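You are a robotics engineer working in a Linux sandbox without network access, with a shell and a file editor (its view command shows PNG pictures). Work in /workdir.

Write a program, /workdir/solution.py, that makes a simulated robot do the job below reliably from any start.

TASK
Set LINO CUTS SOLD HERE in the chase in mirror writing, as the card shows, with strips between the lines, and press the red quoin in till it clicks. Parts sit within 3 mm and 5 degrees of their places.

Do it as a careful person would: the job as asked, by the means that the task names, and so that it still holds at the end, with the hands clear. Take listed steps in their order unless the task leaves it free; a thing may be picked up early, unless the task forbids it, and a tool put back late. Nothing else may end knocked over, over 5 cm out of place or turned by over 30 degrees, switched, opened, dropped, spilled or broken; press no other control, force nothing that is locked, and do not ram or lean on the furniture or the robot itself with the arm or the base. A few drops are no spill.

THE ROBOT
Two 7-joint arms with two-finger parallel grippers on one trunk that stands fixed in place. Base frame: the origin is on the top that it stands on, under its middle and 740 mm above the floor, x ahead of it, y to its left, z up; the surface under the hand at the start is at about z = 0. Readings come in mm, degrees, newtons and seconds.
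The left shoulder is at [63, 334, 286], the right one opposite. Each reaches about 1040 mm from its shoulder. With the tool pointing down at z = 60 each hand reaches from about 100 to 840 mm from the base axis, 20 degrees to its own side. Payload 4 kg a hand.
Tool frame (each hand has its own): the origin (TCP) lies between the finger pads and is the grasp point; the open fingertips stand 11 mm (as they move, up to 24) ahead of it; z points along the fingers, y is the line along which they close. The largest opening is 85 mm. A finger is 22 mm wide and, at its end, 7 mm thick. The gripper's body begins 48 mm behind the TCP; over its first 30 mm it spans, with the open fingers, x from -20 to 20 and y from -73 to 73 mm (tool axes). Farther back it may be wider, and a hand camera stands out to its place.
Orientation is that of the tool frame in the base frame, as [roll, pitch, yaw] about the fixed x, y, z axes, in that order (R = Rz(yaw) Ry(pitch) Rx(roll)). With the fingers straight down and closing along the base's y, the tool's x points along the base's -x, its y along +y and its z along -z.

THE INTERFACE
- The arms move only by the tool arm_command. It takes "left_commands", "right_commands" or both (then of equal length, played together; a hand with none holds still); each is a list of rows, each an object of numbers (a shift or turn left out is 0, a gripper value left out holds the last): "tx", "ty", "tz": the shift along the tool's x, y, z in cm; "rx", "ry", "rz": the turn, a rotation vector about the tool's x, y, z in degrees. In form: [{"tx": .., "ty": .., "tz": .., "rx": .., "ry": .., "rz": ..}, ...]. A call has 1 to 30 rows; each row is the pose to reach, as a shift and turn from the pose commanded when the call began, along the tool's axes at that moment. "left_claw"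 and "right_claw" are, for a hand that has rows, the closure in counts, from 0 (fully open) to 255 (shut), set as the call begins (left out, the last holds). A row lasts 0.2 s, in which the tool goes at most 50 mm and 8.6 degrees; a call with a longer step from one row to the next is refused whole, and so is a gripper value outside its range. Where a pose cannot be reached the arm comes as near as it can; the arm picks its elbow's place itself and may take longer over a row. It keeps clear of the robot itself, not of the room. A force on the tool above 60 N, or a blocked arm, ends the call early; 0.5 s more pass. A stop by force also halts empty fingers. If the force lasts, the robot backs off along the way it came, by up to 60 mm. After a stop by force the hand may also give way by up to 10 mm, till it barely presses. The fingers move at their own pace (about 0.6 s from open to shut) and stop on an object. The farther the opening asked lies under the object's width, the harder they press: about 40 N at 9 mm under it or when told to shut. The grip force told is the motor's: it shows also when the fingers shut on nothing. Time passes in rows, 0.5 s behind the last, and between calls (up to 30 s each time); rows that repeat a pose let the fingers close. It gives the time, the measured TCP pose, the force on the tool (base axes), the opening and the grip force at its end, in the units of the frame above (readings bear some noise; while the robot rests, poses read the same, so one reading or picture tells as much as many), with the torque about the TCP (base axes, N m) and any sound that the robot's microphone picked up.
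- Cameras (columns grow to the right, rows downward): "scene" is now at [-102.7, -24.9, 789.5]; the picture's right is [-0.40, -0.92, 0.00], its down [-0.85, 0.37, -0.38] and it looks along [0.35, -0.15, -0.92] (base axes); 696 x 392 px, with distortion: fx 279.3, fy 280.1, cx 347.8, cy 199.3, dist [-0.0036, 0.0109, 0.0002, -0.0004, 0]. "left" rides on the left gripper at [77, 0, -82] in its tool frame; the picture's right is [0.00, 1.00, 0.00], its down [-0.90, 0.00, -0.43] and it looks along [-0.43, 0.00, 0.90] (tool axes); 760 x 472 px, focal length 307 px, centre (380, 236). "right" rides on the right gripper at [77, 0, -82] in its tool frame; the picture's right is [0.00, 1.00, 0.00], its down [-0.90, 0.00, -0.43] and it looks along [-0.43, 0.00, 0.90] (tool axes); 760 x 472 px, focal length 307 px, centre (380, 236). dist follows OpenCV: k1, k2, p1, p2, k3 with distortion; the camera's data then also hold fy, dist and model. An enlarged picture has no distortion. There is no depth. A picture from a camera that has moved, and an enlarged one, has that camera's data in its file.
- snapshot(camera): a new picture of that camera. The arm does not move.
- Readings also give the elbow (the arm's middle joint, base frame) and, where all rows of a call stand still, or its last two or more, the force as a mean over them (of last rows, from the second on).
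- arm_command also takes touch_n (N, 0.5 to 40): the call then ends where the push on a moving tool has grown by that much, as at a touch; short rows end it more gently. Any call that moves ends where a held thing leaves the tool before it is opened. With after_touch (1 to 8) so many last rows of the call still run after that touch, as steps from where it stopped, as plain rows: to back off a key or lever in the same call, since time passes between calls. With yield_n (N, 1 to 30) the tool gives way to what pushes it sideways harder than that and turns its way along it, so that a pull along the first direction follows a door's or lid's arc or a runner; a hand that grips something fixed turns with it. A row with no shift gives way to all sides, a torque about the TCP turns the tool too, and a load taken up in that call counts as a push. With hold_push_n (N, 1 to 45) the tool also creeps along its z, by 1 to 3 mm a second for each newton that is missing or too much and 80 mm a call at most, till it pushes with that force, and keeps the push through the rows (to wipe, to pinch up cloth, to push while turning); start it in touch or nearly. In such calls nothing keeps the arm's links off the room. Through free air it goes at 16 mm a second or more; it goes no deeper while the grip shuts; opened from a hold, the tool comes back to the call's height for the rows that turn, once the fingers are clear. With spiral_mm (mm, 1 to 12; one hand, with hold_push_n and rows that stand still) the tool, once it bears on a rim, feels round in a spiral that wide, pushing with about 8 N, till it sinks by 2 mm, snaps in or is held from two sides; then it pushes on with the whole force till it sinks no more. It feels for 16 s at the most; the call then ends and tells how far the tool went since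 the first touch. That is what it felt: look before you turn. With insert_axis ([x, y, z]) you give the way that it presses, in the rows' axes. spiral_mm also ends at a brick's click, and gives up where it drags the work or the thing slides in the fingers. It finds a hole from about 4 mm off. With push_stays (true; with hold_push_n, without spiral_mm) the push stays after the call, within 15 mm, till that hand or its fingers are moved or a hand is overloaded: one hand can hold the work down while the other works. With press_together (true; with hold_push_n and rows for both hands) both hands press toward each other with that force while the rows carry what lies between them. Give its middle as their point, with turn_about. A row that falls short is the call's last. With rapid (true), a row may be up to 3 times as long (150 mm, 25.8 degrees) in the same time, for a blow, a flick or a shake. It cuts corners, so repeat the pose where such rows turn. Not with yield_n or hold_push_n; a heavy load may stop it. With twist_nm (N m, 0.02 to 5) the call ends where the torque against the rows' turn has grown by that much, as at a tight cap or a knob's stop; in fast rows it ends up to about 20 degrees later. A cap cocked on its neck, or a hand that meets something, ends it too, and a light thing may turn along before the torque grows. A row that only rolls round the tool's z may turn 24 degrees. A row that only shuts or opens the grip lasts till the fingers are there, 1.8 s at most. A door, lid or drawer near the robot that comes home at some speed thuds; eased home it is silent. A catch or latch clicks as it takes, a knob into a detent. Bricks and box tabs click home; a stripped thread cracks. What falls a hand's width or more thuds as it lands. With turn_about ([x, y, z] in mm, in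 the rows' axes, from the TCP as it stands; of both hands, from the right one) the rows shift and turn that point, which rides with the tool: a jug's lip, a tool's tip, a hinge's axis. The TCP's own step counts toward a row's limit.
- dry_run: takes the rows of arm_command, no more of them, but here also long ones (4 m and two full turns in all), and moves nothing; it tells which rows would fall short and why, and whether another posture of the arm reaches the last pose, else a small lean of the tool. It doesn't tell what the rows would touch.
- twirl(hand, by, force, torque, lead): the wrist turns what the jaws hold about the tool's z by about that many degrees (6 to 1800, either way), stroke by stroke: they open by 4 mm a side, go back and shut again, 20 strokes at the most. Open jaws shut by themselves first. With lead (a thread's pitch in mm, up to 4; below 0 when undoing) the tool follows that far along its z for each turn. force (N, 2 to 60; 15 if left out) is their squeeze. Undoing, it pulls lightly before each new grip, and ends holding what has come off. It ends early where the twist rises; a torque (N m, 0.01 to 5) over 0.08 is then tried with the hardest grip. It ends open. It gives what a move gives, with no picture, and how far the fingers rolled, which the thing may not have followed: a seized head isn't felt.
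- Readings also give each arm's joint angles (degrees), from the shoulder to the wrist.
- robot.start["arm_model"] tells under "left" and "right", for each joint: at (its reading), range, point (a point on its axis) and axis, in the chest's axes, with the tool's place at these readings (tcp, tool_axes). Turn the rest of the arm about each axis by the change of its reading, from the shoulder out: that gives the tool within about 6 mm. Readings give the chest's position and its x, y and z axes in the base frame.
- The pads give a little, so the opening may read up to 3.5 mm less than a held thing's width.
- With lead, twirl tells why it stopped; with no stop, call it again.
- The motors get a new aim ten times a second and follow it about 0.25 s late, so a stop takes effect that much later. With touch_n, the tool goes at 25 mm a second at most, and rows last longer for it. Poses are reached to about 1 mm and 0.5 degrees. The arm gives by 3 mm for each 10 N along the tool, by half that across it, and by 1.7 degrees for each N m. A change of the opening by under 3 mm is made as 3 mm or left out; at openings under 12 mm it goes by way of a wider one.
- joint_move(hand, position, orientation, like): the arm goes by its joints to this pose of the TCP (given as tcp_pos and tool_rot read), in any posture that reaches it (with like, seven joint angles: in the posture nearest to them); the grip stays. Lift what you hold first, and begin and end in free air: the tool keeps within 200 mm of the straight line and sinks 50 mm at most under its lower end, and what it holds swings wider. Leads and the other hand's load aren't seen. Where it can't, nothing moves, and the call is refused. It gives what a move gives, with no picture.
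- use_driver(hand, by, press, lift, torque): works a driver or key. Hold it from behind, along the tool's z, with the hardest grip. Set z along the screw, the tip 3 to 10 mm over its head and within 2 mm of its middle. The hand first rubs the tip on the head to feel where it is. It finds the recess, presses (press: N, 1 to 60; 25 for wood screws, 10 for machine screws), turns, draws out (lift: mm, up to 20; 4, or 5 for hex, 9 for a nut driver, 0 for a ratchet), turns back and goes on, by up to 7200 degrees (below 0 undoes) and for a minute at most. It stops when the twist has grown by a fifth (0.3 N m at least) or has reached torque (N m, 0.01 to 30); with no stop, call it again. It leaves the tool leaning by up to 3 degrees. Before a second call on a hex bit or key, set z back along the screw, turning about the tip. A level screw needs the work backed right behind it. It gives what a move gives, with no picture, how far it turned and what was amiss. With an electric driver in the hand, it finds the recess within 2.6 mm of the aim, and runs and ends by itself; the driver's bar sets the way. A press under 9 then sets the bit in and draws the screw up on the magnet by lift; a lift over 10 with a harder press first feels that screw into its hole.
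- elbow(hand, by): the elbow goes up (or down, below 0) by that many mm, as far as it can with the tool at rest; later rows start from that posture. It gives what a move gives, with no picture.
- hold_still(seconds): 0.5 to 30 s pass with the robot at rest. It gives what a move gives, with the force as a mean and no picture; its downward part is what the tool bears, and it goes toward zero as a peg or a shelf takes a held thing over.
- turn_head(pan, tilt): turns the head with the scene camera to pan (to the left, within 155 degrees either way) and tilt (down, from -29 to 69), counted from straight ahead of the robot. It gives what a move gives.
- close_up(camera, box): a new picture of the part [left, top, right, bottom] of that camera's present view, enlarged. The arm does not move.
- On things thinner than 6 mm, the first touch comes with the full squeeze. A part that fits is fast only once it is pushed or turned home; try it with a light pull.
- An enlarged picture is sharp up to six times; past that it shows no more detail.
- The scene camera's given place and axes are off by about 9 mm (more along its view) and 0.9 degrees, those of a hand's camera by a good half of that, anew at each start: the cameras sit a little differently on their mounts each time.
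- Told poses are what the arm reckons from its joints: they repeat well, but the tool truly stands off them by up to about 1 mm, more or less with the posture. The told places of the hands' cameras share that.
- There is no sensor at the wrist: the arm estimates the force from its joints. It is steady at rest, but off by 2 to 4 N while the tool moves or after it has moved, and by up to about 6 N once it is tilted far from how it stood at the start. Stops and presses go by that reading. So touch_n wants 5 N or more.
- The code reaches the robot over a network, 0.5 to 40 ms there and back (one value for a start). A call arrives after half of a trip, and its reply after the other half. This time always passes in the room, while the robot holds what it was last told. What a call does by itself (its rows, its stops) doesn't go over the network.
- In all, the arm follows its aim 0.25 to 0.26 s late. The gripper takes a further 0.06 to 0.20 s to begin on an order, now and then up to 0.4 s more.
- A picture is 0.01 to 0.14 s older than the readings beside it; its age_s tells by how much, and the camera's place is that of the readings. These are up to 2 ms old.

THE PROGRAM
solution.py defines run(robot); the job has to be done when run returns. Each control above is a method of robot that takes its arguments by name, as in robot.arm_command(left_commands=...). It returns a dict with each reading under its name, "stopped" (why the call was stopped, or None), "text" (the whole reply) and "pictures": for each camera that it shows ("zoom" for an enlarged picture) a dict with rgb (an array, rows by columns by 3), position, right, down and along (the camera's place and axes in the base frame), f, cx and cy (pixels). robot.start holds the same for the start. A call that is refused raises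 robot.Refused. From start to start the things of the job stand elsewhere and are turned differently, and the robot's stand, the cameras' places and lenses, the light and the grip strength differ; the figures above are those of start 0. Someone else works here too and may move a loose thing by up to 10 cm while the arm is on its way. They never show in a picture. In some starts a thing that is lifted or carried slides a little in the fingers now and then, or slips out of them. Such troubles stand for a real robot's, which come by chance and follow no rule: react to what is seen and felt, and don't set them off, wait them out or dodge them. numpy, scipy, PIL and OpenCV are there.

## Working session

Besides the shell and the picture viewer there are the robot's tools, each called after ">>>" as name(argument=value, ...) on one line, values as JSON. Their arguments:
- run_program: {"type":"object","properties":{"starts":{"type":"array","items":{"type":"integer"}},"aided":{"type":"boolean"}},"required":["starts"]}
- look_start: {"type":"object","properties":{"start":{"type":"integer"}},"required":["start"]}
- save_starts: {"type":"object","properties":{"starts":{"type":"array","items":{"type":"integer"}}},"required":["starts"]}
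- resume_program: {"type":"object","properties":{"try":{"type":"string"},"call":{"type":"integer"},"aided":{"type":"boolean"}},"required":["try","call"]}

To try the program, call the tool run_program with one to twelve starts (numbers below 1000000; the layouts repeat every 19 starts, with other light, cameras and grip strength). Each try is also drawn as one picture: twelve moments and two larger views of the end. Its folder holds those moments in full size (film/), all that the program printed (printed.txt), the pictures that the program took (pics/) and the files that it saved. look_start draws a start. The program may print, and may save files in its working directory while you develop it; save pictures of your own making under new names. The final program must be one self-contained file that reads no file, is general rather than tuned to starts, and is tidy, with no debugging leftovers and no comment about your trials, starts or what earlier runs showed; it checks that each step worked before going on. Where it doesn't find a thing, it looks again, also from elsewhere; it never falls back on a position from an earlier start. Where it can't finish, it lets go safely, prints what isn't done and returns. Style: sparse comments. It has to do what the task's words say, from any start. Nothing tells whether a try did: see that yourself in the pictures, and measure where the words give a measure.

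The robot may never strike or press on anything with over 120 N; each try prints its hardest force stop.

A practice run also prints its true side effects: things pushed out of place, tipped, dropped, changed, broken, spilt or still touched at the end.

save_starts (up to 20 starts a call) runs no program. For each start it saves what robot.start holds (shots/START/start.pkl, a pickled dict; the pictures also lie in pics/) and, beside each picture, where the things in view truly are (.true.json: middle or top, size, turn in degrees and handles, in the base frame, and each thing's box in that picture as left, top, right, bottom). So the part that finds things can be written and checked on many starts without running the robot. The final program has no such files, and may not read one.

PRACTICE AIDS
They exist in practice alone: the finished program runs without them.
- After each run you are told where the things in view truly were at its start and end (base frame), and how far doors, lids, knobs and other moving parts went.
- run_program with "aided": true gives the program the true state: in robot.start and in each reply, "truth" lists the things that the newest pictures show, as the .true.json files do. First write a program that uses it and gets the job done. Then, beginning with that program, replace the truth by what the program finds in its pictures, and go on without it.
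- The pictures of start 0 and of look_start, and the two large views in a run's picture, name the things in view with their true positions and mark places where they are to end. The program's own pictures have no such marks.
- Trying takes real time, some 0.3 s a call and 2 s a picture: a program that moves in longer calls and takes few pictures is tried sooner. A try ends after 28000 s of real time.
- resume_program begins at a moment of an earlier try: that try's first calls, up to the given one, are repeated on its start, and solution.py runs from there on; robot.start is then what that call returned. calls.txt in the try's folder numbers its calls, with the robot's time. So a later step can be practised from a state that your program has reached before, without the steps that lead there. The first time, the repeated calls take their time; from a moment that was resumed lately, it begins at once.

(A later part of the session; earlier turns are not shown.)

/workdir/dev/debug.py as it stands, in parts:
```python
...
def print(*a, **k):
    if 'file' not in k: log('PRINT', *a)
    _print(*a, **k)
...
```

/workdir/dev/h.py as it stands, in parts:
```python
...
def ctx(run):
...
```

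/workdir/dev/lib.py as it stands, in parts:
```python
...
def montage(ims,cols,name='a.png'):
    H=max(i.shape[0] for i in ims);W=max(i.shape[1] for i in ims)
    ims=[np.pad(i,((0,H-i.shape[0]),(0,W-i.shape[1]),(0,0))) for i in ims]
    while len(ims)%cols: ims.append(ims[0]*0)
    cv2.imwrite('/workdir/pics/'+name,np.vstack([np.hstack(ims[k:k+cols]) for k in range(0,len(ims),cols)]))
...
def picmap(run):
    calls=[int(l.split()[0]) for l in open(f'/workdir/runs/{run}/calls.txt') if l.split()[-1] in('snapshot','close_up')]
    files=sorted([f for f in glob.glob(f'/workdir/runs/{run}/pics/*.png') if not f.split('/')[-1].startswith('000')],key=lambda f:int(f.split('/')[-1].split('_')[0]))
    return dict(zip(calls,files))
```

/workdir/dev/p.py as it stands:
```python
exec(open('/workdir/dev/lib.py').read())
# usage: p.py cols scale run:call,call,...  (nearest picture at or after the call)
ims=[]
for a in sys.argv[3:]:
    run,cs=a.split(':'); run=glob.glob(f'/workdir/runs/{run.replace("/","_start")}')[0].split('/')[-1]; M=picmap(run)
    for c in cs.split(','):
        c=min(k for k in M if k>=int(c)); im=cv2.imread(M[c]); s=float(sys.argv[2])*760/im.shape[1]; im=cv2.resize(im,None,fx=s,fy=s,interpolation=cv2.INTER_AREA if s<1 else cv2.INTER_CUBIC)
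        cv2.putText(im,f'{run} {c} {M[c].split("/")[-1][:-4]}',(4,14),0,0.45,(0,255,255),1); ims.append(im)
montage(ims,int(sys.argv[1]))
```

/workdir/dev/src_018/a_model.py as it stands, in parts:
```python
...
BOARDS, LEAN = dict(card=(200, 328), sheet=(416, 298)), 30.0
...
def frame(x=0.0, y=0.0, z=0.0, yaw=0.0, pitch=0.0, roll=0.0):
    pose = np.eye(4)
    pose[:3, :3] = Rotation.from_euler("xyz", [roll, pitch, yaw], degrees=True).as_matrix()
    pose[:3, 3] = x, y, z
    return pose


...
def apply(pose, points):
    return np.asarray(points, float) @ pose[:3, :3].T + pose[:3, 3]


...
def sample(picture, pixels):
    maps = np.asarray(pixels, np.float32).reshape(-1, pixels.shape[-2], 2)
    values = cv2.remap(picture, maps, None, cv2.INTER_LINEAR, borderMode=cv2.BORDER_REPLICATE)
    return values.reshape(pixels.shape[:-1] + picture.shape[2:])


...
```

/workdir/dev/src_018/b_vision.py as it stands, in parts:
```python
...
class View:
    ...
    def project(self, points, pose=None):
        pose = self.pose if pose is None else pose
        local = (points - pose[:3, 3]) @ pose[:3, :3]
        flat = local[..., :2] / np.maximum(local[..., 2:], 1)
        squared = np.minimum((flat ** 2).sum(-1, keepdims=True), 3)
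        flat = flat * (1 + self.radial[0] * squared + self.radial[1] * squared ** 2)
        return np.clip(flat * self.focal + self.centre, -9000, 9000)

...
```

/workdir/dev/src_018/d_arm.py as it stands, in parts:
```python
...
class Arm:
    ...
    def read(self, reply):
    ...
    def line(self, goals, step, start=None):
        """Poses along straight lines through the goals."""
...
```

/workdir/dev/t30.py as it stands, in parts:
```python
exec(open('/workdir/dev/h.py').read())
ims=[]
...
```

View /workdir/pics/a.png

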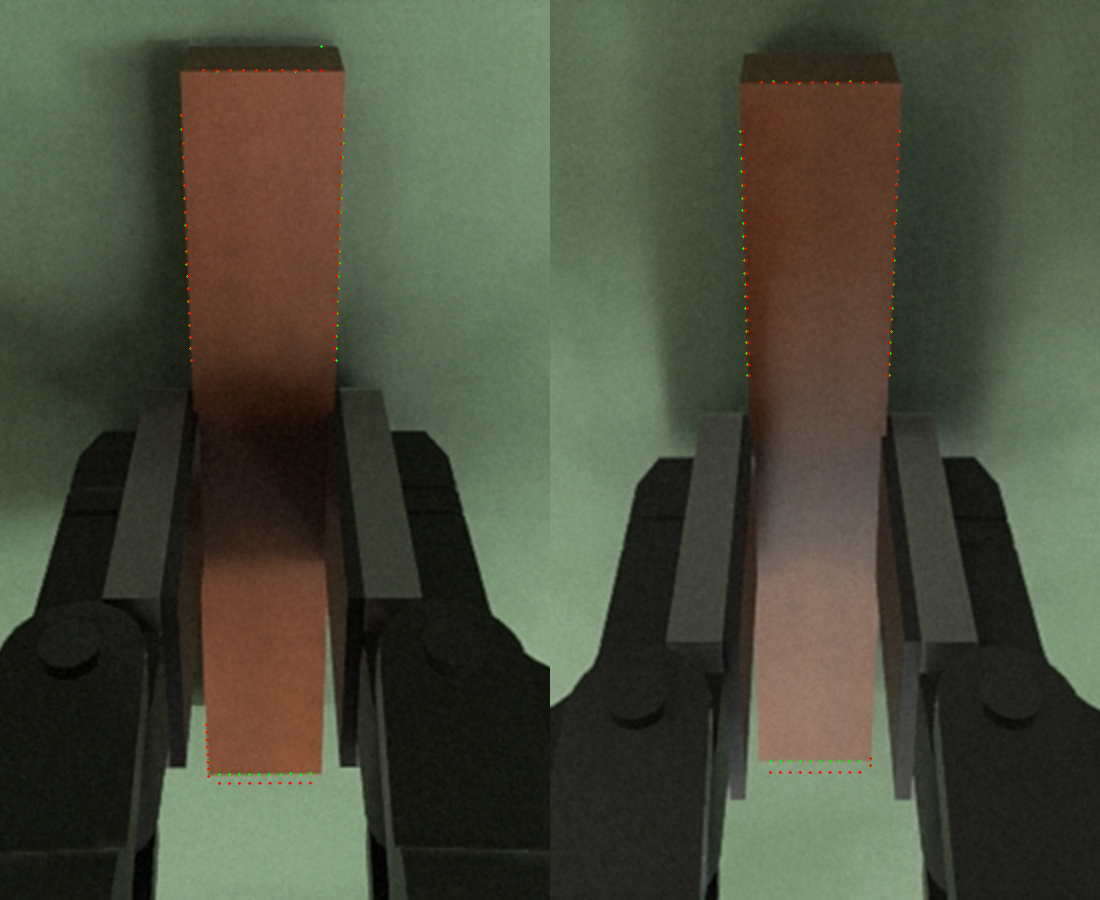

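```bash
cd /workdir; for s in 5 8 15; do echo "== $s"; grep -vE "^\[[0-9]+ [0-9]+s\]     " runs/018_start$s/log.txt | grep -E "get_bearings ->|look_around|fetch|put_down|search|stray|PRINT" | cut -c1-520; done; python3 dev/p.py 2 1.25 018/5:149 2>/dev/null; python3 - <<'E'
exec(open('/workdir/dev/lib.py').read())
ims=[]
for s in (5,8,15):
    M=picmap(f'018_start{s}'); c=max(k for k in M if 'scene' in M[k]); ims.append(cv2.resize(cv2.imread(M[c]),None,fx=1.4,fy=1.4,interpolation=cv2.INTER_CUBIC))
montage(ims,2)
E
```

```text
== 5
[43 91s] get_bearings -> scene [-7.62  1.35 -7.7  -1.15  0.13  0.05] boards {'card': array([ 491. , -638. ,    0. ,  -91.5]), 'sheet': array([ 141., -779.,    0.,  -72.])} wall [754.1  -6.6   0.  -90.5]
[43 91s] search ['L', 'I', 'N', 'O', 'strip', 'C', 'U', 'T', 'S', 'D', 'H', 'E', 'R', 'quoin']
[43 91s] look_around scene
[52 105s] identify_stray wood [ 384. -495.   12.]
[52 105s] identify_stray wood [ 384. -447.   12.]
[52 105s] identify_stray wood [ 372. -402.   12.]
[52 105s] identify_stray wood [ 384. -171.   12.]
[52 105s] identify_stray wood [ 432. -102.   12.]
[52 105s] identify_stray wood [429.  12.  12.]
[52 105s] identify_stray wood [396.  57.  12.]
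[52 105s] identify_stray wood [369.  78.  12.]
[52 105s] look_around -> 17 E(356,-683,129) L(467,-588,79) O(440,-514,59) L(245,-459,53) O(449,-458,136) H(316,-428,3) U(252,-175,84) R(460,-48,-166) S(350,-38,68) C(116,-30,-60) N(259,-1,76) E(205,-2,-94) S(243,72,91) strip(379,-452,95) strip(413,-139,51) strip(401,44,132) quoin(351,-594,82) unclear [[384.0, -495.0], [384.0, -447.0], [372.0, -402.0], [384.0, -171.0], [432.0, -102.0], [429.0, 12.0], [396.0, 57.0], [369.0, 78.0]]
[54 107s] look_around right
[55 109s] look_around -> 17 E(355,-681,129) L(466,-587,78) O(439,-513,58) L(244,-457,52) O(449,-457,136) H(315,-426,3) U(252,-175,84) R(460,-48,-166) S(350,-38,68) C(116,-30,-60) N(259,-1,76) E(205,-2,-94) S(243,72,91) strip(379,-450,95) strip(412,-138,52) strip(401,44,132) quoin(351,-593,82) unclear []
[61 118s] look_around right
[62 119s] look_around -> 17 E(355,-681,129) L(466,-587,78) O(439,-513,58) L(244,-457,52) O(448,-458,136) H(314,-428,3) U(251,-175,84) R(459,-47,-168) S(348,-38,68) C(116,-30,-60) N(257,-1,75) E(205,-2,-94) S(243,72,91) strip(379,-451,95) strip(412,-139,51) strip(400,45,132) quoin(351,-593,82) unclear []
[63 120s] look_around right
[64 122s] look_around -> 17 E(355,-681,129) L(466,-587,78) O(439,-513,58) L(244,-457,52) O(448,-458,136) H(314,-428,3) U(251,-175,84) R(458,-49,-166) S(347,-40,68) C(116,-30,-60) N(257,-1,75) E(205,-2,-94) S(243,72,91) strip(379,-451,95) strip(411,-140,51) strip(399,44,132) quoin(351,-593,82) unclear []
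[65 123s] look_around right
[68 126s] identify_stray wood [ 345. -660.   12.]
[68 127s] look_around -> 18 E(355,-681,129) L(466,-587,78) O(439,-515,58) L(244,-459,52) O(449,-458,136) H(315,-428,3) U(251,-175,84) R(458,-49,-166) S(347,-40,68) C(116,-30,-60) N(257,-1,75) E(205,-2,-94) S(243,72,91) strip(379,-451,95) strip(413,-139,51) strip(399,44,132) quoin(351,-593,82) D(161,-423,42) unclear [[345.0, -660.0]]
[69 128s] look_around right
[70 129s] look_around -> 18 E(355,-681,129) L(465,-588,78) O(438,-514,58) L(243,-458,52) O(448,-458,137) H(314,-428,3) U(251,-175,84) R(458,-49,-166) S(347,-40,68) C(116,-30,-60) N(257,-1,75) E(205,-2,-94) S(243,72,91) strip(378,-451,95) strip(410,-137,51) strip(399,44,132) quoin(349,-604,82) D(161,-423,42) unclear []
[75 137s] look_around right
[77 139s] identify_stray wood [ 234. -687.   12.]
[77 140s] look_around -> 19 E(356,-682,129) L(467,-588,79) O(440,-514,58) L(244,-458,52) O(448,-458,137) H(316,-427,3) U(251,-175,84) R(458,-49,-166) S(347,-40,68) C(116,-30,-60) N(257,-1,75) E(205,-2,-94) S(243,72,91) strip(379,-450,95) strip(410,-137,51) strip(399,44,132) quoin(351,-594,82) D(161,-422,42) I(133,-568,57) unclear [[234.0, -687.0]]
[79 143s] look_around right
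[81 145s] identify_stray wood [357.  30.  12.]
[81 145s] look_around -> 19 E(356,-682,129) L(467,-588,79) O(440,-514,58) L(245,-458,52) O(448,-458,137) H(316,-427,3) U(251,-175,84) R(458,-49,-166) S(347,-40,68) C(116,-30,-60) N(257,-1,75) E(205,-2,-94) S(243,72,91) strip(379,-451,95) strip(410,-137,51) strip(399,44,132) quoin(351,-594,82) D(162,-421,42) I(133,-568,57) unclear [[357.0, 30.0]]
[83 150s] look_around right
[85 151s] identify_stray wood [282. -12.  12.]
[85 151s] look_around -> 19 E(356,-682,129) L(467,-588,79) O(440,-514,58) L(245,-458,52) O(448,-458,137) H(316,-427,3) U(251,-175,84) R(458,-49,-166) S(347,-40,68) C(116,-30,-60) N(257,-1,75) E(205,-2,-94) S(243,72,91) strip(379,-451,95) strip(411,-138,51) strip(399,44,132) quoin(351,-594,82) D(162,-421,42) I(133,-568,57) unclear [[282.0, -12.0]]
[87 156s] look_around right
[89 158s] identify_stray wood [ 372. -192.   12.]
[89 158s] look_around -> 19 E(356,-682,129) L(467,-588,79) O(440,-513,57) L(245,-458,52) O(448,-458,137) H(316,-427,3) U(251,-175,84) R(458,-49,-166) S(347,-40,68) C(116,-30,-60) N(257,-1,75) E(205,-2,-94) S(243,72,91) strip(379,-451,95) strip(411,-138,51) strip(399,44,132) quoin(351,-593,82) D(162,-421,42) I(133,-567,57) unclear [[372.0, -192.0]]
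[91 163s] look_around right
[92 164s] look_around -> 19 E(356,-682,129) L(467,-588,79) O(440,-513,57) L(245,-458,52) O(448,-458,137) H(316,-427,3) U(251,-175,84) R(458,-49,-166) S(346,-38,68) C(116,-30,-60) N(257,-1,75) E(205,-2,-94) S(243,72,91) strip(379,-451,95) strip(411,-139,51) strip(399,44,132) quoin(351,-593,82) D(162,-421,42) I(133,-567,57) unclear []
[93 166s] look_around right
[95 168s] identify_stray strip [ 558. -492.   12.]
[95 168s] look_around -> 19 E(356,-682,129) L(467,-588,79) O(438,-513,58) L(245,-458,52) O(448,-457,136) H(314,-426,3) U(251,-175,84) R(458,-49,-166) S(346,-38,68) C(116,-30,-60) N(257,-1,75) E(205,-2,-94) S(243,72,91) strip(378,-450,95) strip(411,-139,51) strip(399,44,132) quoin(351,-593,82) D(162,-421,42) I(133,-567,57) unclear [[558.0, -492.0]]
[96 170s] look_around right
[98 172s] identify_stray wood [384.  39.  12.]
[98 172s] look_around -> 19 E(356,-682,129) L(467,-588,79) O(438,-513,58) L(245,-458,52) O(448,-457,136) H(314,-426,3) U(251,-175,84) R(458,-49,-166) S(348,-39,68) C(114,-31,-60) N(257,-2,76) E(203,-3,-94) S(241,71,91) strip(378,-450,95) strip(411,-139,51) strip(400,44,132) quoin(351,-593,82) D(162,-421,42) I(133,-567,57) unclear [[384.0, 39.0]]
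[100 176s] look_around right
[102 178s] identify_stray wood [ 381. -186.   12.]
[102 178s] look_around -> 19 E(356,-682,129) L(467,-588,79) O(438,-513,58) L(245,-458,52) O(448,-457,136) H(314,-426,3) U(251,-175,84) R(458,-49,-166) S(348,-39,68) C(114,-31,-60) N(257,-2,76) E(203,-3,-94) S(241,71,91) strip(378,-450,95) strip(411,-139,51) strip(400,44,132) quoin(351,-593,82) D(162,-421,42) I(133,-567,57) unclear [[381.0, -186.0]]
[104 182s] look_around right
[106 185s] look_around -> 20 E(355,-680,129) L(465,-586,79) O(438,-513,58) L(243,-457,53) O(448,-457,136) H(314,-426,3) U(251,-175,84) R(458,-49,-166) S(348,-39,68) C(114,-31,-60) N(257,-2,76) E(203,-3,-94) S(241,71,91) strip(378,-450,95) strip(411,-139,51) strip(400,44,132) quoin(351,-593,82) D(162,-421,42) I(133,-567,57) T(225,-699,-143) unclear []
[106 185s] fetch L
[116 204s] put_down 
[123 213s] put_down -> [ 475. -225.    0.   60.] slant 0
[142 239s] fetch I
[146 249s] fetch I
[147 253s] fetch I
[148 258s] fetch I
[149 265s] PRINT Not done: no hand can get at the I. Not in place: I, N, O, strip, C, U, T, S, strip, S, O, L, D, strip, H, E, R, E, quoin.
== 8
[45 85s] get_bearings -> scene [-5.47 -7.6   0.43 -0.67 -0.63 -1.83] boards {'card': array([ 494. , -488. ,    0. ,  -90.5]), 'sheet': array([498. , -63. ,   0. , -96.5])} wall [745.2   6.5   0.  -89.5]
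[45 85s] search ['L', 'I', 'N', 'O', 'strip', 'C', 'U', 'T', 'S', 'D', 'H', 'E', 'R', 'quoin']
[45 85s] look_around scene
[54 95s] identify_stray wood [ 270.5 -401.5   12. ]
[54 96s] identify_stray wood [ 249.5 -317.5   12. ]
[54 96s] identify_stray wood [408.5 -38.5  12. ]
[54 96s] identify_stray wood [420.5  12.5  12. ]
[54 97s] identify_stray wood [414.5  48.5  12. ]
[54 97s] identify_stray wood [411.5  99.5  12. ]
[54 97s] identify_stray wood [396.5 183.5  12. ]
[54 97s] identify_stray quoin [ 411.5 -488.5   12. ]
[54 98s] identify_stray -> quoin [ 420.5 -502.2   11.   -68. ] slant 90
[54 98s] identify_stray quoin [ 198.5 -122.5   12. ]
[54 98s] look_around -> 19 E(259,-476,-84) T(191,-440,55) I(548,-381,59) D(371,-373,26) O(502,-327,106) L(446,-297,92) S(201,-256,93) H(315,-254,137) O(75,-235,13) U(358,-10,78) C(139,43,157) E(248,105,61) N(158,145,74) R(424,242,104) S(333,282,37) strip(262,-361,104) strip(414,5,86) strip(408,142,100) quoin(421,-502,-68,z11,s90) unclear [[270.0, -402.0], [250.0, -318.0], [408.0, -38.0], [420.0, 12.0], [414.0, 48.0], [412.0, 100.0], [396.0, 184.0], [198.0, -122.0]]
[56 101s] look_around right
[58 104s] identify_stray wood [ 141.5 -425.5   12. ]
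[58 105s] identify_stray -> L [ 134.5 -425.5    0.  -158. ] slant 0
[58 105s] look_around -> 20 E(256,-472,-85) T(188,-435,53) I(548,-381,59) D(368,-369,25) O(499,-325,105) L(442,-294,92) S(198,-253,93) H(315,-254,137) O(72,-232,13) U(358,-10,78) C(139,43,157) E(248,105,61) N(158,145,74) R(424,242,104) S(333,282,37) strip(260,-358,104) strip(414,5,86) strip(408,142,100) quoin(418,-498,-70,z11,s90) L(134,-426,-158) unclear []
[60 109s] look_around right
[64 113s] identify_stray wood [ 267.5 -323.5   12. ]
[64 113s] identify_stray wood [ 228.5 -257.5   12. ]
[64 113s] look_around -> 20 E(256,-472,-85) T(188,-435,53) I(546,-380,59) D(367,-371,25) O(499,-326,106) S(198,-253,93) H(311,-253,137) O(72,-232,13) U(358,-10,78) C(139,43,157) E(248,105,61) N(158,145,74) R(424,242,104) S(333,282,37) strip(260,-358,104) strip(414,5,86) strip(408,142,100) quoin(418,-498,-70,z11,s90) L(134,-426,-158) L(448,-211,103) unclear [[268.0, -324.0], [228.0, -258.0]]
[64 113s] fetch L
[72 136s] put_down 
[78 144s] put_down -> [275. -25.   0. 180.] slant 0
[94 164s] fetch I
[98 173s] fetch O
[106 187s] put_down 
[116 209s] put_down -> [275. -25.   0. -60.] slant 0
[116 209s] fetch I
[120 218s] fetch I
[121 223s] fetch I
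[122 228s] fetch I
[123 233s] PRINT Not done: no hand can get at the I. Not in place: I, N, O, strip, C, U, T, S, strip, S, O, L, D, strip, H, E, R, E, quoin.
== 15
[46 90s] get_bearings -> scene [ 3.26  0.07  8.09 -0.32  0.69 -0.93] boards {'card': array([ 496., -487.,    0.,  -90.]), 'sheet': array([ 496. , -120. ,    0. ,  -88.5])} wall [747.2   6.5   0.  -89.5]
[46 90s] search ['L', 'I', 'N', 'O', 'strip', 'C', 'U', 'T', 'S', 'D', 'H', 'E', 'R', 'quoin']
[46 90s] look_around scene
[55 102s] identify_stray wood [ 390.5 -329.5   12. ]
[55 103s] identify_stray wood [ 390.5 -239.5   12. ]
[55 104s] identify_stray wood [342.5  -5.5  12. ]
[55 105s] identify_stray wood [366.5  36.5  12. ]
[55 105s] identify_stray wood [366.5  75.5  12. ]
[55 106s] identify_stray wood [354.5 135.5  12. ]
[55 108s] identify_stray wood [372.5 183.5  12. ]
[55 109s] identify_stray wood [399.5 216.5  12. ]
[55 110s] identify_stray quoin [ 453.5 -419.5   12. ]
[55 110s] identify_stray -> quoin [ 448.8 -407.5   11.    76. ] slant 90
[55 110s] identify_stray quoin [ 240.5 -134.5   12. ]
[55 110s] look_around -> 19 O(337,-569,123) O(251,-378,136) E(320,-352,-36) R(259,-318,-68) T(447,-271,-119) D(348,-263,20) I(228,-258,33) C(119,-129,80) L(457,-50,-47) N(265,3,140) H(441,40,80) U(222,62,-101) S(171,135,154) S(201,260,58) E(274,297,-139) strip(395,-289,88) strip(360,34,79) strip(379,178,60) quoin(449,-407,76,z11,s90) unclear [[390.0, -330.0], [390.0, -240.0], [342.0, -6.0], [366.0, 36.0], [366.0, 76.0], [354.0, 136.0], [372.0, 184.0], [400.0, 216.0], [240.0, -134.0]]
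[57 115s] look_around right
[59 117s] identify_stray wood [390.5 177.5  12. ]
[59 118s] look_around -> 19 O(337,-569,123) O(251,-378,136) E(316,-352,-35) R(255,-318,-67) T(444,-271,-118) D(345,-263,20) I(224,-258,33) C(119,-129,80) L(457,-50,-47) N(261,2,139) H(441,40,80) U(222,62,-101) S(171,135,154) S(201,260,58) E(274,297,-139) strip(393,-288,88) strip(356,32,79) strip(379,178,60) quoin(446,-407,76,z11,s90) unclear [[390.0, 178.0]]
[64 126s] look_around right
[65 127s] look_around -> 19 O(337,-569,123) O(251,-378,136) E(316,-352,-35) R(255,-318,-67) T(448,-272,-119) D(348,-263,20) I(224,-258,33) C(119,-129,80) L(458,-51,-46) N(265,2,139) H(442,39,81) U(222,60,-101) S(171,133,153) S(201,260,58) E(273,295,-139) strip(393,-288,88) strip(360,32,79) strip(379,177,61) quoin(446,-407,76,z11,s90) unclear []
[66 128s] look_around right
[67 129s] look_around -> 19 O(337,-569,123) O(251,-378,136) E(316,-352,-35) R(255,-318,-67) T(448,-272,-119) D(348,-263,20) I(224,-258,33) C(119,-129,80) L(459,-51,-48) N(267,0,139) H(444,37,81) U(222,60,-101) S(171,133,153) S(202,257,57) E(275,294,-139) strip(393,-288,88) strip(362,31,78) strip(381,176,60) quoin(446,-407,76,z11,s90) unclear []
[68 131s] look_around right
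[69 132s] look_around -> 19 O(337,-569,123) O(251,-376,137) E(319,-351,-35) R(258,-316,-67) T(448,-272,-119) D(348,-261,21) I(227,-257,33) C(118,-128,80) L(459,-51,-48) N(264,4,139) H(444,37,81) U(221,62,-101) S(170,135,153) S(202,257,57) E(275,294,-139) strip(395,-287,88) strip(362,31,78) strip(381,176,60) quoin(449,-408,78,z11,s90) unclear []
[70 133s] look_around right
[71 135s] look_around -> 19 O(337,-569,123) O(250,-378,136) E(319,-353,-35) R(258,-318,-67) T(446,-272,-119) D(347,-263,20) I(227,-257,33) C(118,-128,80) L(459,-51,-48) N(263,2,139) H(440,39,81) U(221,62,-101) S(170,135,153) S(202,257,57) E(275,294,-139) strip(395,-289,88) strip(358,32,79) strip(381,176,60) quoin(448,-406,76,z11,s90) unclear []
[72 136s] look_around right
[74 138s] identify_stray wood [ 546.5 -437.5   12. ]
[74 138s] look_around -> 19 O(337,-569,123) O(250,-378,136) E(318,-354,-35) R(258,-318,-67) T(445,-274,-119) D(346,-265,20) I(227,-257,33) C(118,-128,80) L(455,-52,-47) N(263,2,139) H(439,38,80) U(221,62,-101) S(170,135,153) S(202,257,57) E(275,294,-139) strip(394,-290,88) strip(358,32,79) strip(381,176,60) quoin(447,-409,76,z11,s90) unclear [[546.0, -438.0]]
[75 139s] look_around right
[76 141s] look_around -> 19 O(337,-569,123) O(250,-378,136) E(318,-354,-35) R(258,-318,-67) T(447,-274,-119) D(348,-265,20) I(227,-257,33) C(118,-128,80) L(456,-52,-47) N(263,2,139) H(441,37,81) U(221,62,-101) S(170,135,153) S(202,257,57) E(275,294,-139) strip(395,-291,88) strip(359,30,79) strip(381,176,60) quoin(447,-409,76,z11,s90) unclear []
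[77 142s] look_around right
[79 144s] identify_stray wood [ 615.5 -458.5   12. ]
[79 144s] identify_stray -> L [ 619.2 -451.    15.   176. ] slant 90
[79 144s] look_around -> 20 O(337,-569,123) O(250,-378,136) E(318,-354,-35) R(258,-318,-67) T(443,-274,-119) D(348,-265,20) I(227,-257,33) C(118,-128,80) L(456,-52,-47) N(263,2,139) H(441,37,81) U(221,62,-101) S(170,135,153) S(202,257,57) E(275,294,-139) strip(395,-291,88) strip(359,30,79) strip(381,176,60) quoin(445,-409,76,z11,s90) L(619,-451,176,z15,s90) unclear []
[173 277s] fetch C
[185 302s] put_down 
[192 313s] put_down -> [325. -25.   0.   0.] slant 0
[297 461s] fetch O
[309 482s] put_down 
[318 495s] put_down -> [325. -25.   0.   0.] slant 0
[335 515s] fetch L
[339 522s] fetch L
[340 525s] fetch L
[341 527s] fetch L
[342 528s] PRINT Not done: no hand can get at the L. Not in place: L, D, strip, H, E, R, E, quoin.
```

View /workdir/pics/a.png

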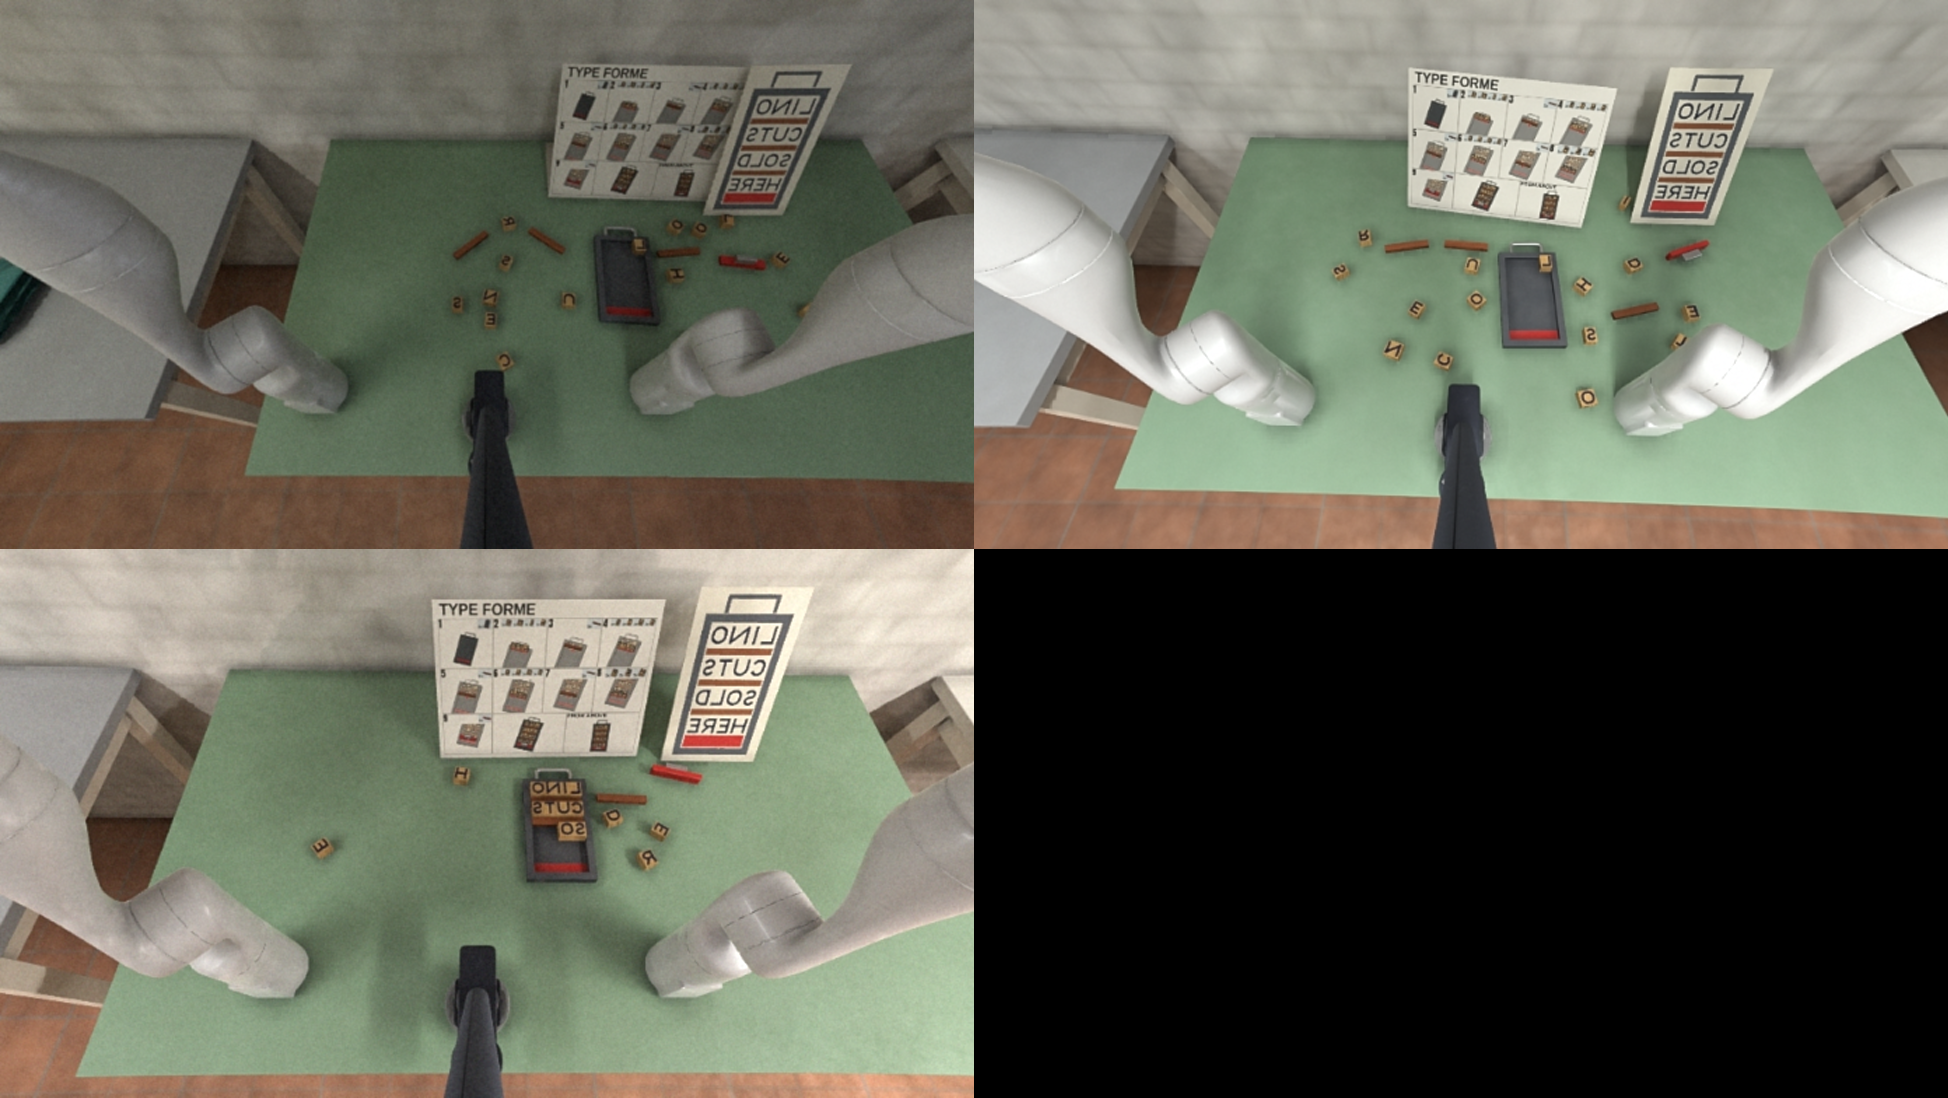

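```bash
cd /workdir; python3 dev/p.py 3 0.85 018/15:78,79,73 018/8:59,68 018/5:94
```

```text
(no output)
```

View /workdir/pics/a.png

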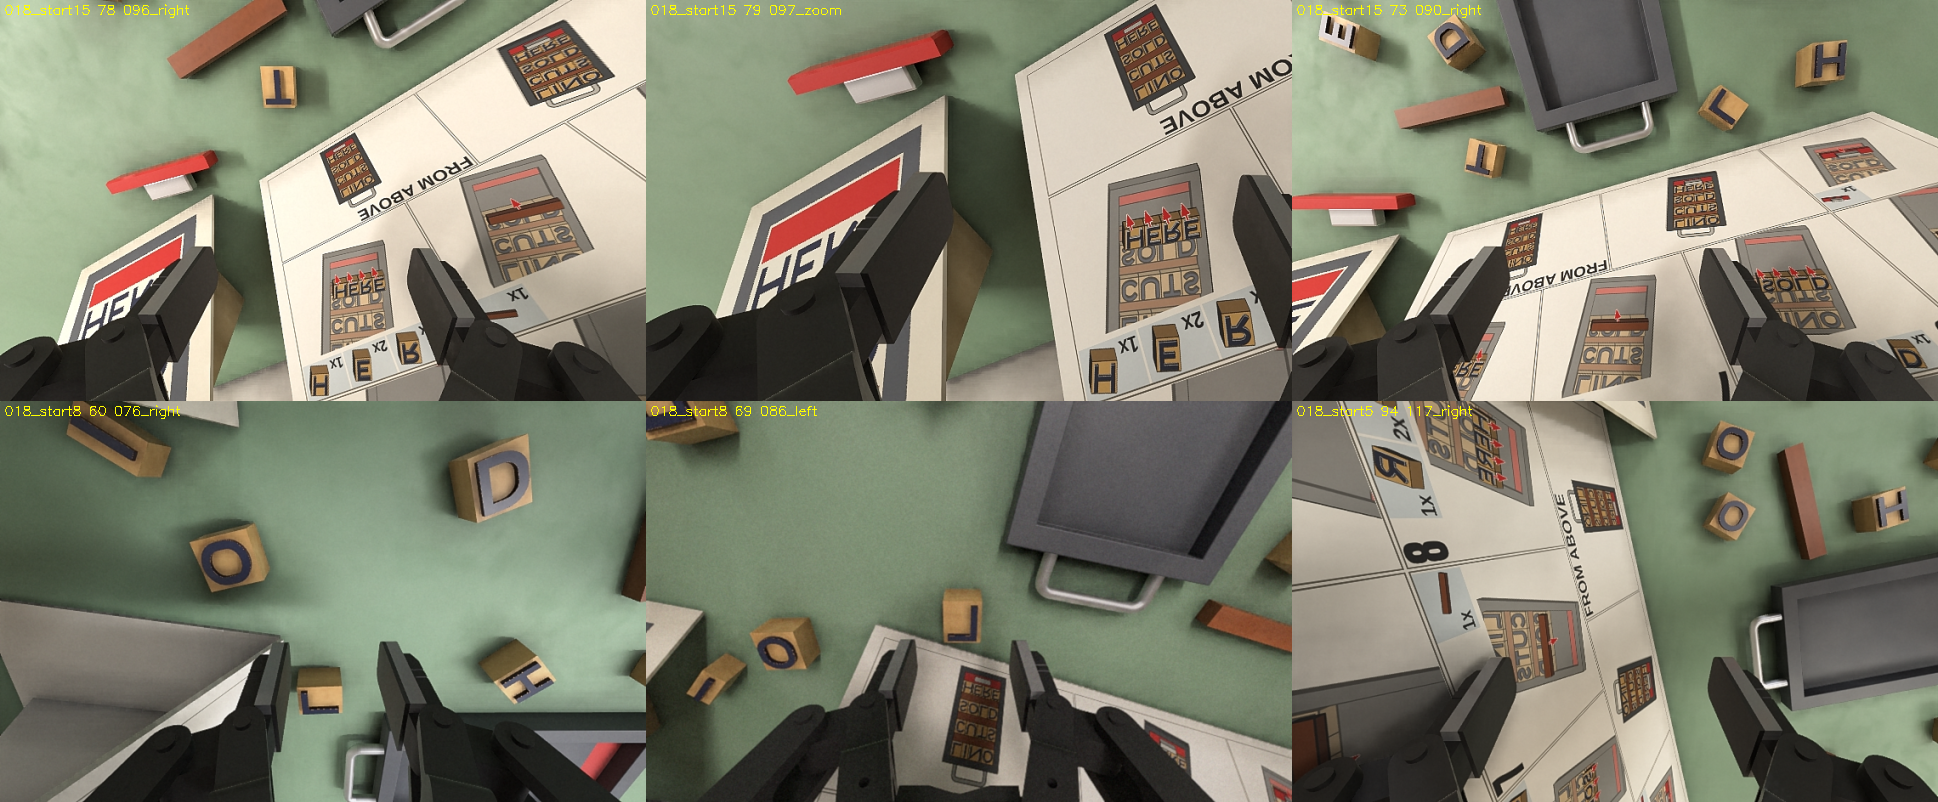

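```bash
cd /workdir; cat > dev/t31.py <<'E'
exec(open('/workdir/dev/h.py').read())
ims=[]
def plane(v,P,xs,ys,s=2):
    x,y=np.meshgrid(np.arange(*xs,1/s),np.arange(*ys,1/s)[::-1]); im=sample(v.rgb,v.project(apply(P,np.dstack([x,y,0*x])))).clip(0,255).astype(np.uint8)[:,:,::-1].copy()
    for a in range(-300,400,50):
        if xs[0]<a<xs[1]: cv2.line(im,(int((a-xs[0])*s),0),(int((a-xs[0])*s),12),(0,255,255)); cv2.putText(im,str(a),(int((a-xs[0])*s),24),0,.4,(0,255,255))
        if ys[0]<a<ys[1]: cv2.line(im,(0,int((ys[1]-a)*s)),(12,int((ys[1]-a)*s)),(0,255,255)); cv2.putText(im,str(a),(14,int((ys[1]-a)*s)),0,.4,(0,255,255))
    return im
for run,call in (('018_start15',78),('018_start12',None),('018_start17',None),('018_start18',None)):
    C=ctx(run); call=call or max(k for k in C['M'] if 'scene' in C['M'][k]); v,_=C['view'](call); print(C['B'].keys())
    ims.append(plane(v,C['B']['card'],(-150,120),(-30,250),1.6))
for run in ('018_start4','018_start10'):
    C=ctx(run); call=max(k for k in C['M'] if 'scene' in C['M'][k]); v,_=C['view'](call)
    ims.append(plane(v,C['B']['sheet']@frame(z=3,roll=90-LEAN),(-220,220),(-10,320),1.4))
montage(ims,3)
E
python3 dev/t31.py
```

```text
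dict_keys(['card', 'sheet'])
dict_keys(['sheet', 'card'])
dict_keys(['sheet', 'card'])
dict_keys(['card', 'sheet'])
```

View /workdir/pics/a.png

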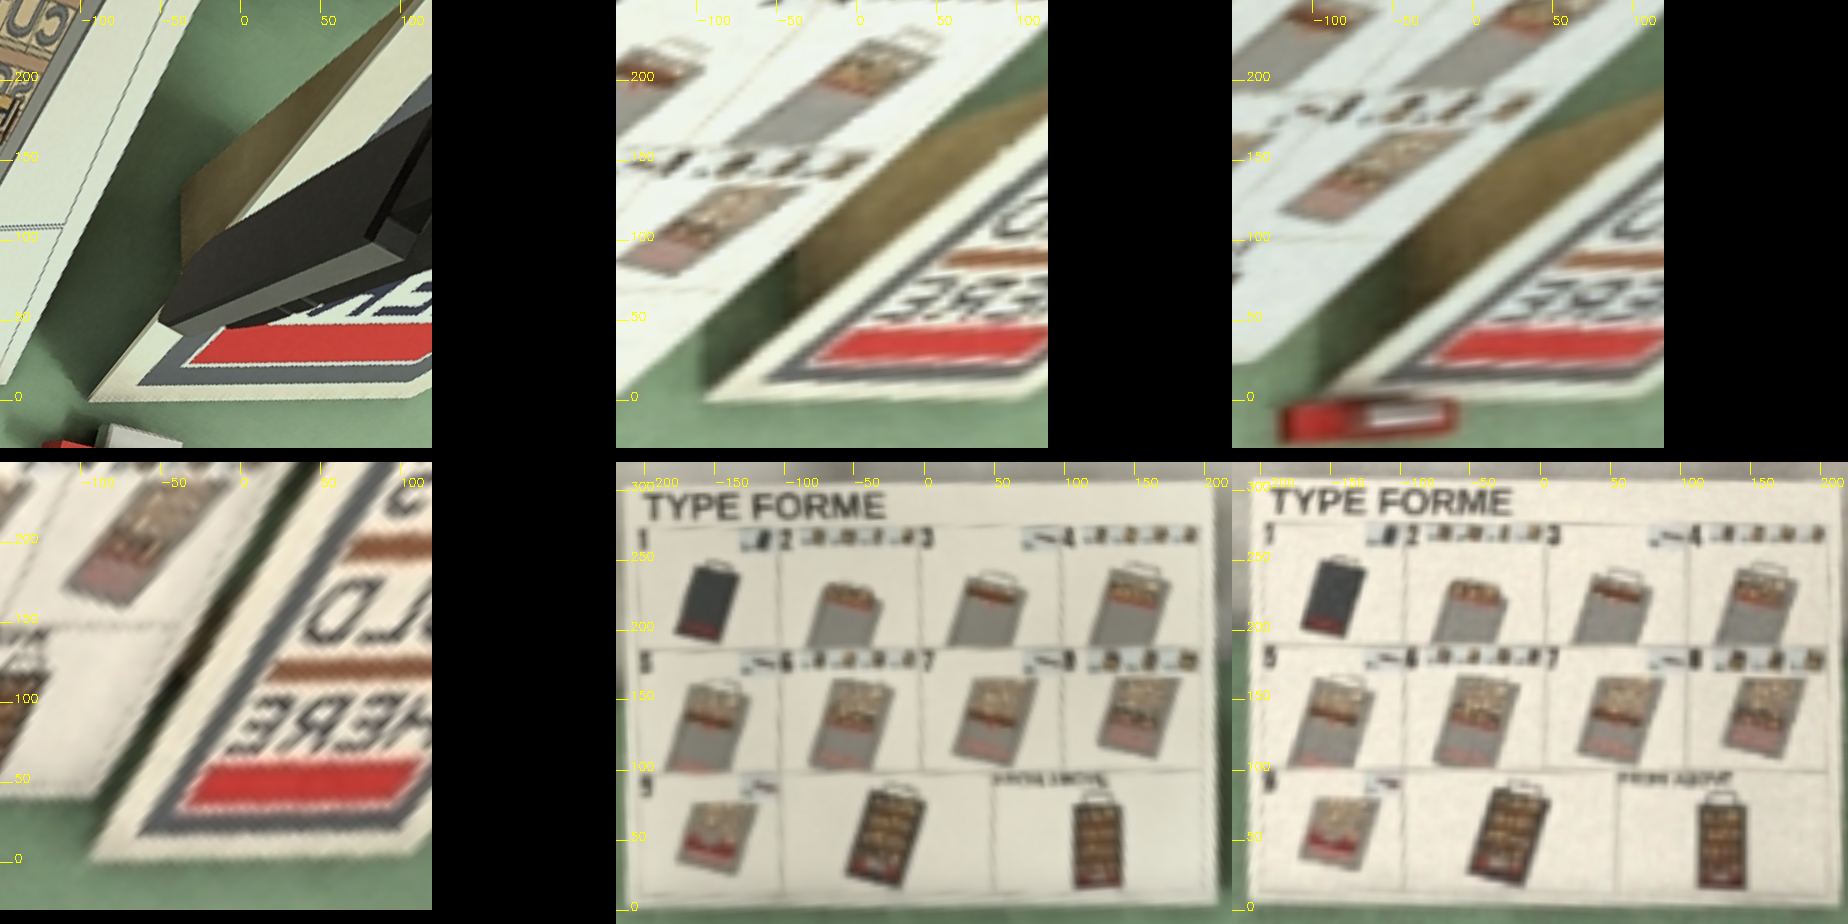

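```bash
cd /workdir; for s in 6 11 18; do echo "== $s"; grep -B5 -A0 "PRINT Trying" runs/018_start$s/log.txt | cut -c1-250;  grep -E "identify_stray ->|take_stock|put_down ->" runs/018_start$s/log.txt | cut -c1-200; done; python3 - <<'E'
exec(open('/workdir/dev/lib.py').read())
ims=[]
for s in (6,11):
    M=picmap(f'018_start{s}'); cs=[k for k in M if 'scene' not in M[k] and 'zoom' not in M[k]][-2:]
    for c in cs: im=cv2.imread(M[c]); cv2.putText(im,f'{s} {c}',(4,14),0,0.5,(0,255,255),1); ims.append(im)
montage(ims,2)
E
```

```text
== 6
[171 273s]     l 8 {'touch_n': 8} [280.5, 375.9, 32.0] [-179.9, 9.9, 29.5] F [-0.7, -1.0, -0.3] gap 54.0 q [-28  33 -18 138  19  22 -35] 
[172 274s]     l 3 {'left_claw': 201} [280.5, 375.9, 31.9] [-179.9, 9.9, 30.0] F [-0.3, -0.6, -0.2] gap 30.4 q [-29  33 -18 138  18  22 -35] 
[172 274s] put_down 
[173 275s]     l 5  [279.6, 375.6, 74.4] [-179.9, 9.9, 30.0] F [-0.6, -0.1, -0.1] gap 30.4 q [-34  25 -24 136  13  31 -30] 
[174 278s]     l 13  [304.1, -1.5, 74.3] [-179.8, 9.9, -29.6] F [-1.6, -0.4, 1.0] gap 18.0 q [ 28  44 -35 101  24  53 -44] {'stopped': 'stopped in row 13 (left hand): the held thing left the tool; the commanded pose is now the measured one'}
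[174 278s] PRINT Trying again: the C slipped out of the fingers.
[174 278s] take_stock 
[182 289s] identify_stray -> C [306.3  85.7  21.  180. ] slant 90
[188 296s] identify_stray -> C [304.6  83.9  21.    4. ] slant 90
[188 296s] take_stock -> done 5
== 11
[76 131s]     r 3 {'right_claw': 201} [308.6, -451.7, 37.5] [179.8, -0.2, -23.6] F [2.2, 0.5, 0.7] gap 30.0 q [-11  30  20 138 -37  16  41] 
[76 131s] place I
[77 132s]   HELD first I [ 0.46  0.12  0.   -0.    0.    0.21] [1.0]
[78 133s]     r 5  [308.7, -451.0, 79.6] [179.9, -0.2, -23.6] F [0.3, 1.4, -1.4] gap 30.0 q [ -1  23  32 137 -27  26  32] 
[79 135s]     r 18  [334.9, -318.2, 79.3] [180.0, 0.0, 20.4] F [1.0, -0.4, -0.8] gap 17.6 q [ 19  22  22 136 -19  24  39] {'stopped': 'stopped in row 7 (right hand): the held thing left the tool; the commanded pose is now the measured one'}
[79 135s] PRINT Trying again: the I slipped out of the fingers.
--
[256 378s]     l 3 {'left_claw': 242} [289.6, -249.3, 27.8] [179.9, 0.1, -91.0] F [-0.5, 1.5, 0.5] gap 16.0 q [ 61  60 -17  64  17  59  13] 
[256 378s] place strip
[257 379s]   HELD first strip [-0.23  0.21  0.   -0.   -0.    0.81] [1.0]
[258 380s]     l 5  [289.4, -249.7, 70.2] [179.9, 0.1, -91.0] F [-1.4, 0.9, -2.7] gap 16.0 q [ 61  57 -17  62  16  64  13] 
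[259 382s]     l 7  [289.6, -96.8, 69.0] [-180.0, -0.1, -90.5] F [-0.6, 0.3, -1.6] gap 3.6 q [ 50  42 -18  97  17  44  14] {'stopped': 'stopped in row 7 (left hand): the held thing left the tool; the commanded pose is now the measured one'}
[259 382s] PRINT Trying again: the strip slipped out of the fingers.
[54 102s] identify_stray -> quoin [ 384.6 -451.8   11.    18. ] slant 90
[79 135s] take_stock 
[91 149s] take_stock -> done 1
[214 320s] put_down -> [300.  25.   0.  90.] slant 0
[259 382s] take_stock 
[266 391s] identify_stray -> strip [ 299.6 -127.1    6.   102. ] slant 0
[271 398s] identify_stray -> strip [ 295.8 -128.9    6.    98. ] slant 0
[271 398s] take_stock -> done 9
== 18
[315 411s]     r 8 {'touch_n': 8} [112.2, 96.9, 31.7] [-179.9, 20.1, 42.3] F [-2.3, 0.7, 1.7] gap 45.9 q [ 72  49  -5  92  -9  57 -28] 
[316 412s]     r 3 {'right_claw': 224} [112.2, 96.9, 31.8] [-179.9, 20.1, 42.3] F [-2.4, 0.8, 2.2] gap 21.8 q [ 72  49  -5  92  -9  57 -28] 
[316 412s] put_down 
[317 413s]     r 5  [112.3, 96.1, 74.5] [-179.9, 20.1, 42.3] F [-2.4, -1.5, -3.2] gap 21.8 q [ 72  44  -5  91  -8  62 -29] 
[318 414s]     r 20  [195.0, 43.1, 73.8] [178.5, 14.4, 15.3] F [-1.3, -0.3, 1.2] gap 10.7 q [ 64  38   2 104 -14  50 -37] {'stopped': 'stopped in row 6 (right hand): the held thing left the tool; the commanded pose is now the measured one'}
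[318 414s] PRINT Trying again: the S slipped out of the fingers.
--
[502 653s]     r 3  [307.3, -369.7, 61.4] [179.8, 9.8, -42.0] F [0.9, -0.8, 1.6] gap 48.1 q [-13  27   2 133 -11  29 -17] 
[503 654s]     r 8 {'touch_n': 8} [307.1, -369.6, 33.3] [179.9, 9.8, -42.0] F [1.5, -2.1, 0.7] gap 48.1 q [-14  32   0 134 -12  23 -16] 
[504 655s]     r 3 {'right_claw': 218} [307.1, -369.6, 33.4] [179.9, 9.8, -42.0] F [1.7, -2.0, 0.9] gap 24.1 q [-14  32   0 134 -12  23 -16] 
[504 655s] put_down 
[505 656s]     r 5  [307.3, -370.0, 75.6] [179.9, 9.7, -42.0] F [0.3, -1.7, -0.3] gap 11.8 q [-13  24   3 133 -10  32 -18] {'stopped': 'stopped in row 5 (right hand): the held thing left the tool; the commanded pose is now the measured one'}
[505 656s] PRINT Trying again: the L slipped out of the fingers.
--
[639 843s]     l 3  [246.0, -90.8, 78.3] [179.9, 0.0, -54.1] F [-0.5, -0.5, -1.4] gap 38.1 q [ 76  37  15 102 -14  42   0] 
[640 844s]     l 5  [307.0, -3.0, 183.2] [-180.0, -0.1, -43.8] F [-1.0, -0.5, 0.1] gap 38.1 q [ 68  22  21 104  -9  55   0] 
[641 845s]     l 5  [374.4, 93.2, 298.7] [179.9, -0.1, -32.9] F [-1.5, -1.6, -1.8] gap 38.1 q [60 13 30 95 -7 74  4] 
[642 846s]     l 5  [421.6, 161.1, 380.1] [-179.8, -0.1, -24.9] F [0.0, -1.8, -0.9] gap 38.1 q [51 12 34 81 -7 89  7] 
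[643 848s] approach right R [-25.3 -90.7   0.  -46.1] tool [-33. -95.  34.  56.  11. -19.] open 50
[643 853s] PRINT Trying again: the right hand finds no free way.
[68 90s] identify_stray -> quoin [ 599.7 -315.4   11.   138. ] slant 90
[136 175s] put_down -> [ 325. -175.    0.   60.] slant 0
[237 309s] put_down -> [ 325. -175.    0.  180.] slant 0
[318 414s] take_stock 
[326 423s] identify_stray -> S [208.8   1.9  11.  154. ] slant 90
[331 430s] take_stock -> done 8
[362 468s] put_down -> [ 450. -100.    0.  120.] slant 0
[425 562s] put_down -> [ 485.   -69.2   11.  -150. ] slant 90
[451 589s] put_down -> [ 200.   25.    0. -150.] slant 0
[505 656s] take_stock 
[516 669s] take_stock -> done 12
[531 692s] put_down -> [200.  25.   0. 180.] slant 0
[643 853s] take_stock 
[649 865s] take_stock -> done 17
[682 901s] put_down -> [ 325. -175.    0.   30.] slant 0
[766 1001s] put_down -> [212.   82.5  11.   60. ] slant 90
[786 1035s] put_down -> [ 400. -150.    0.  180.] slant 0
```

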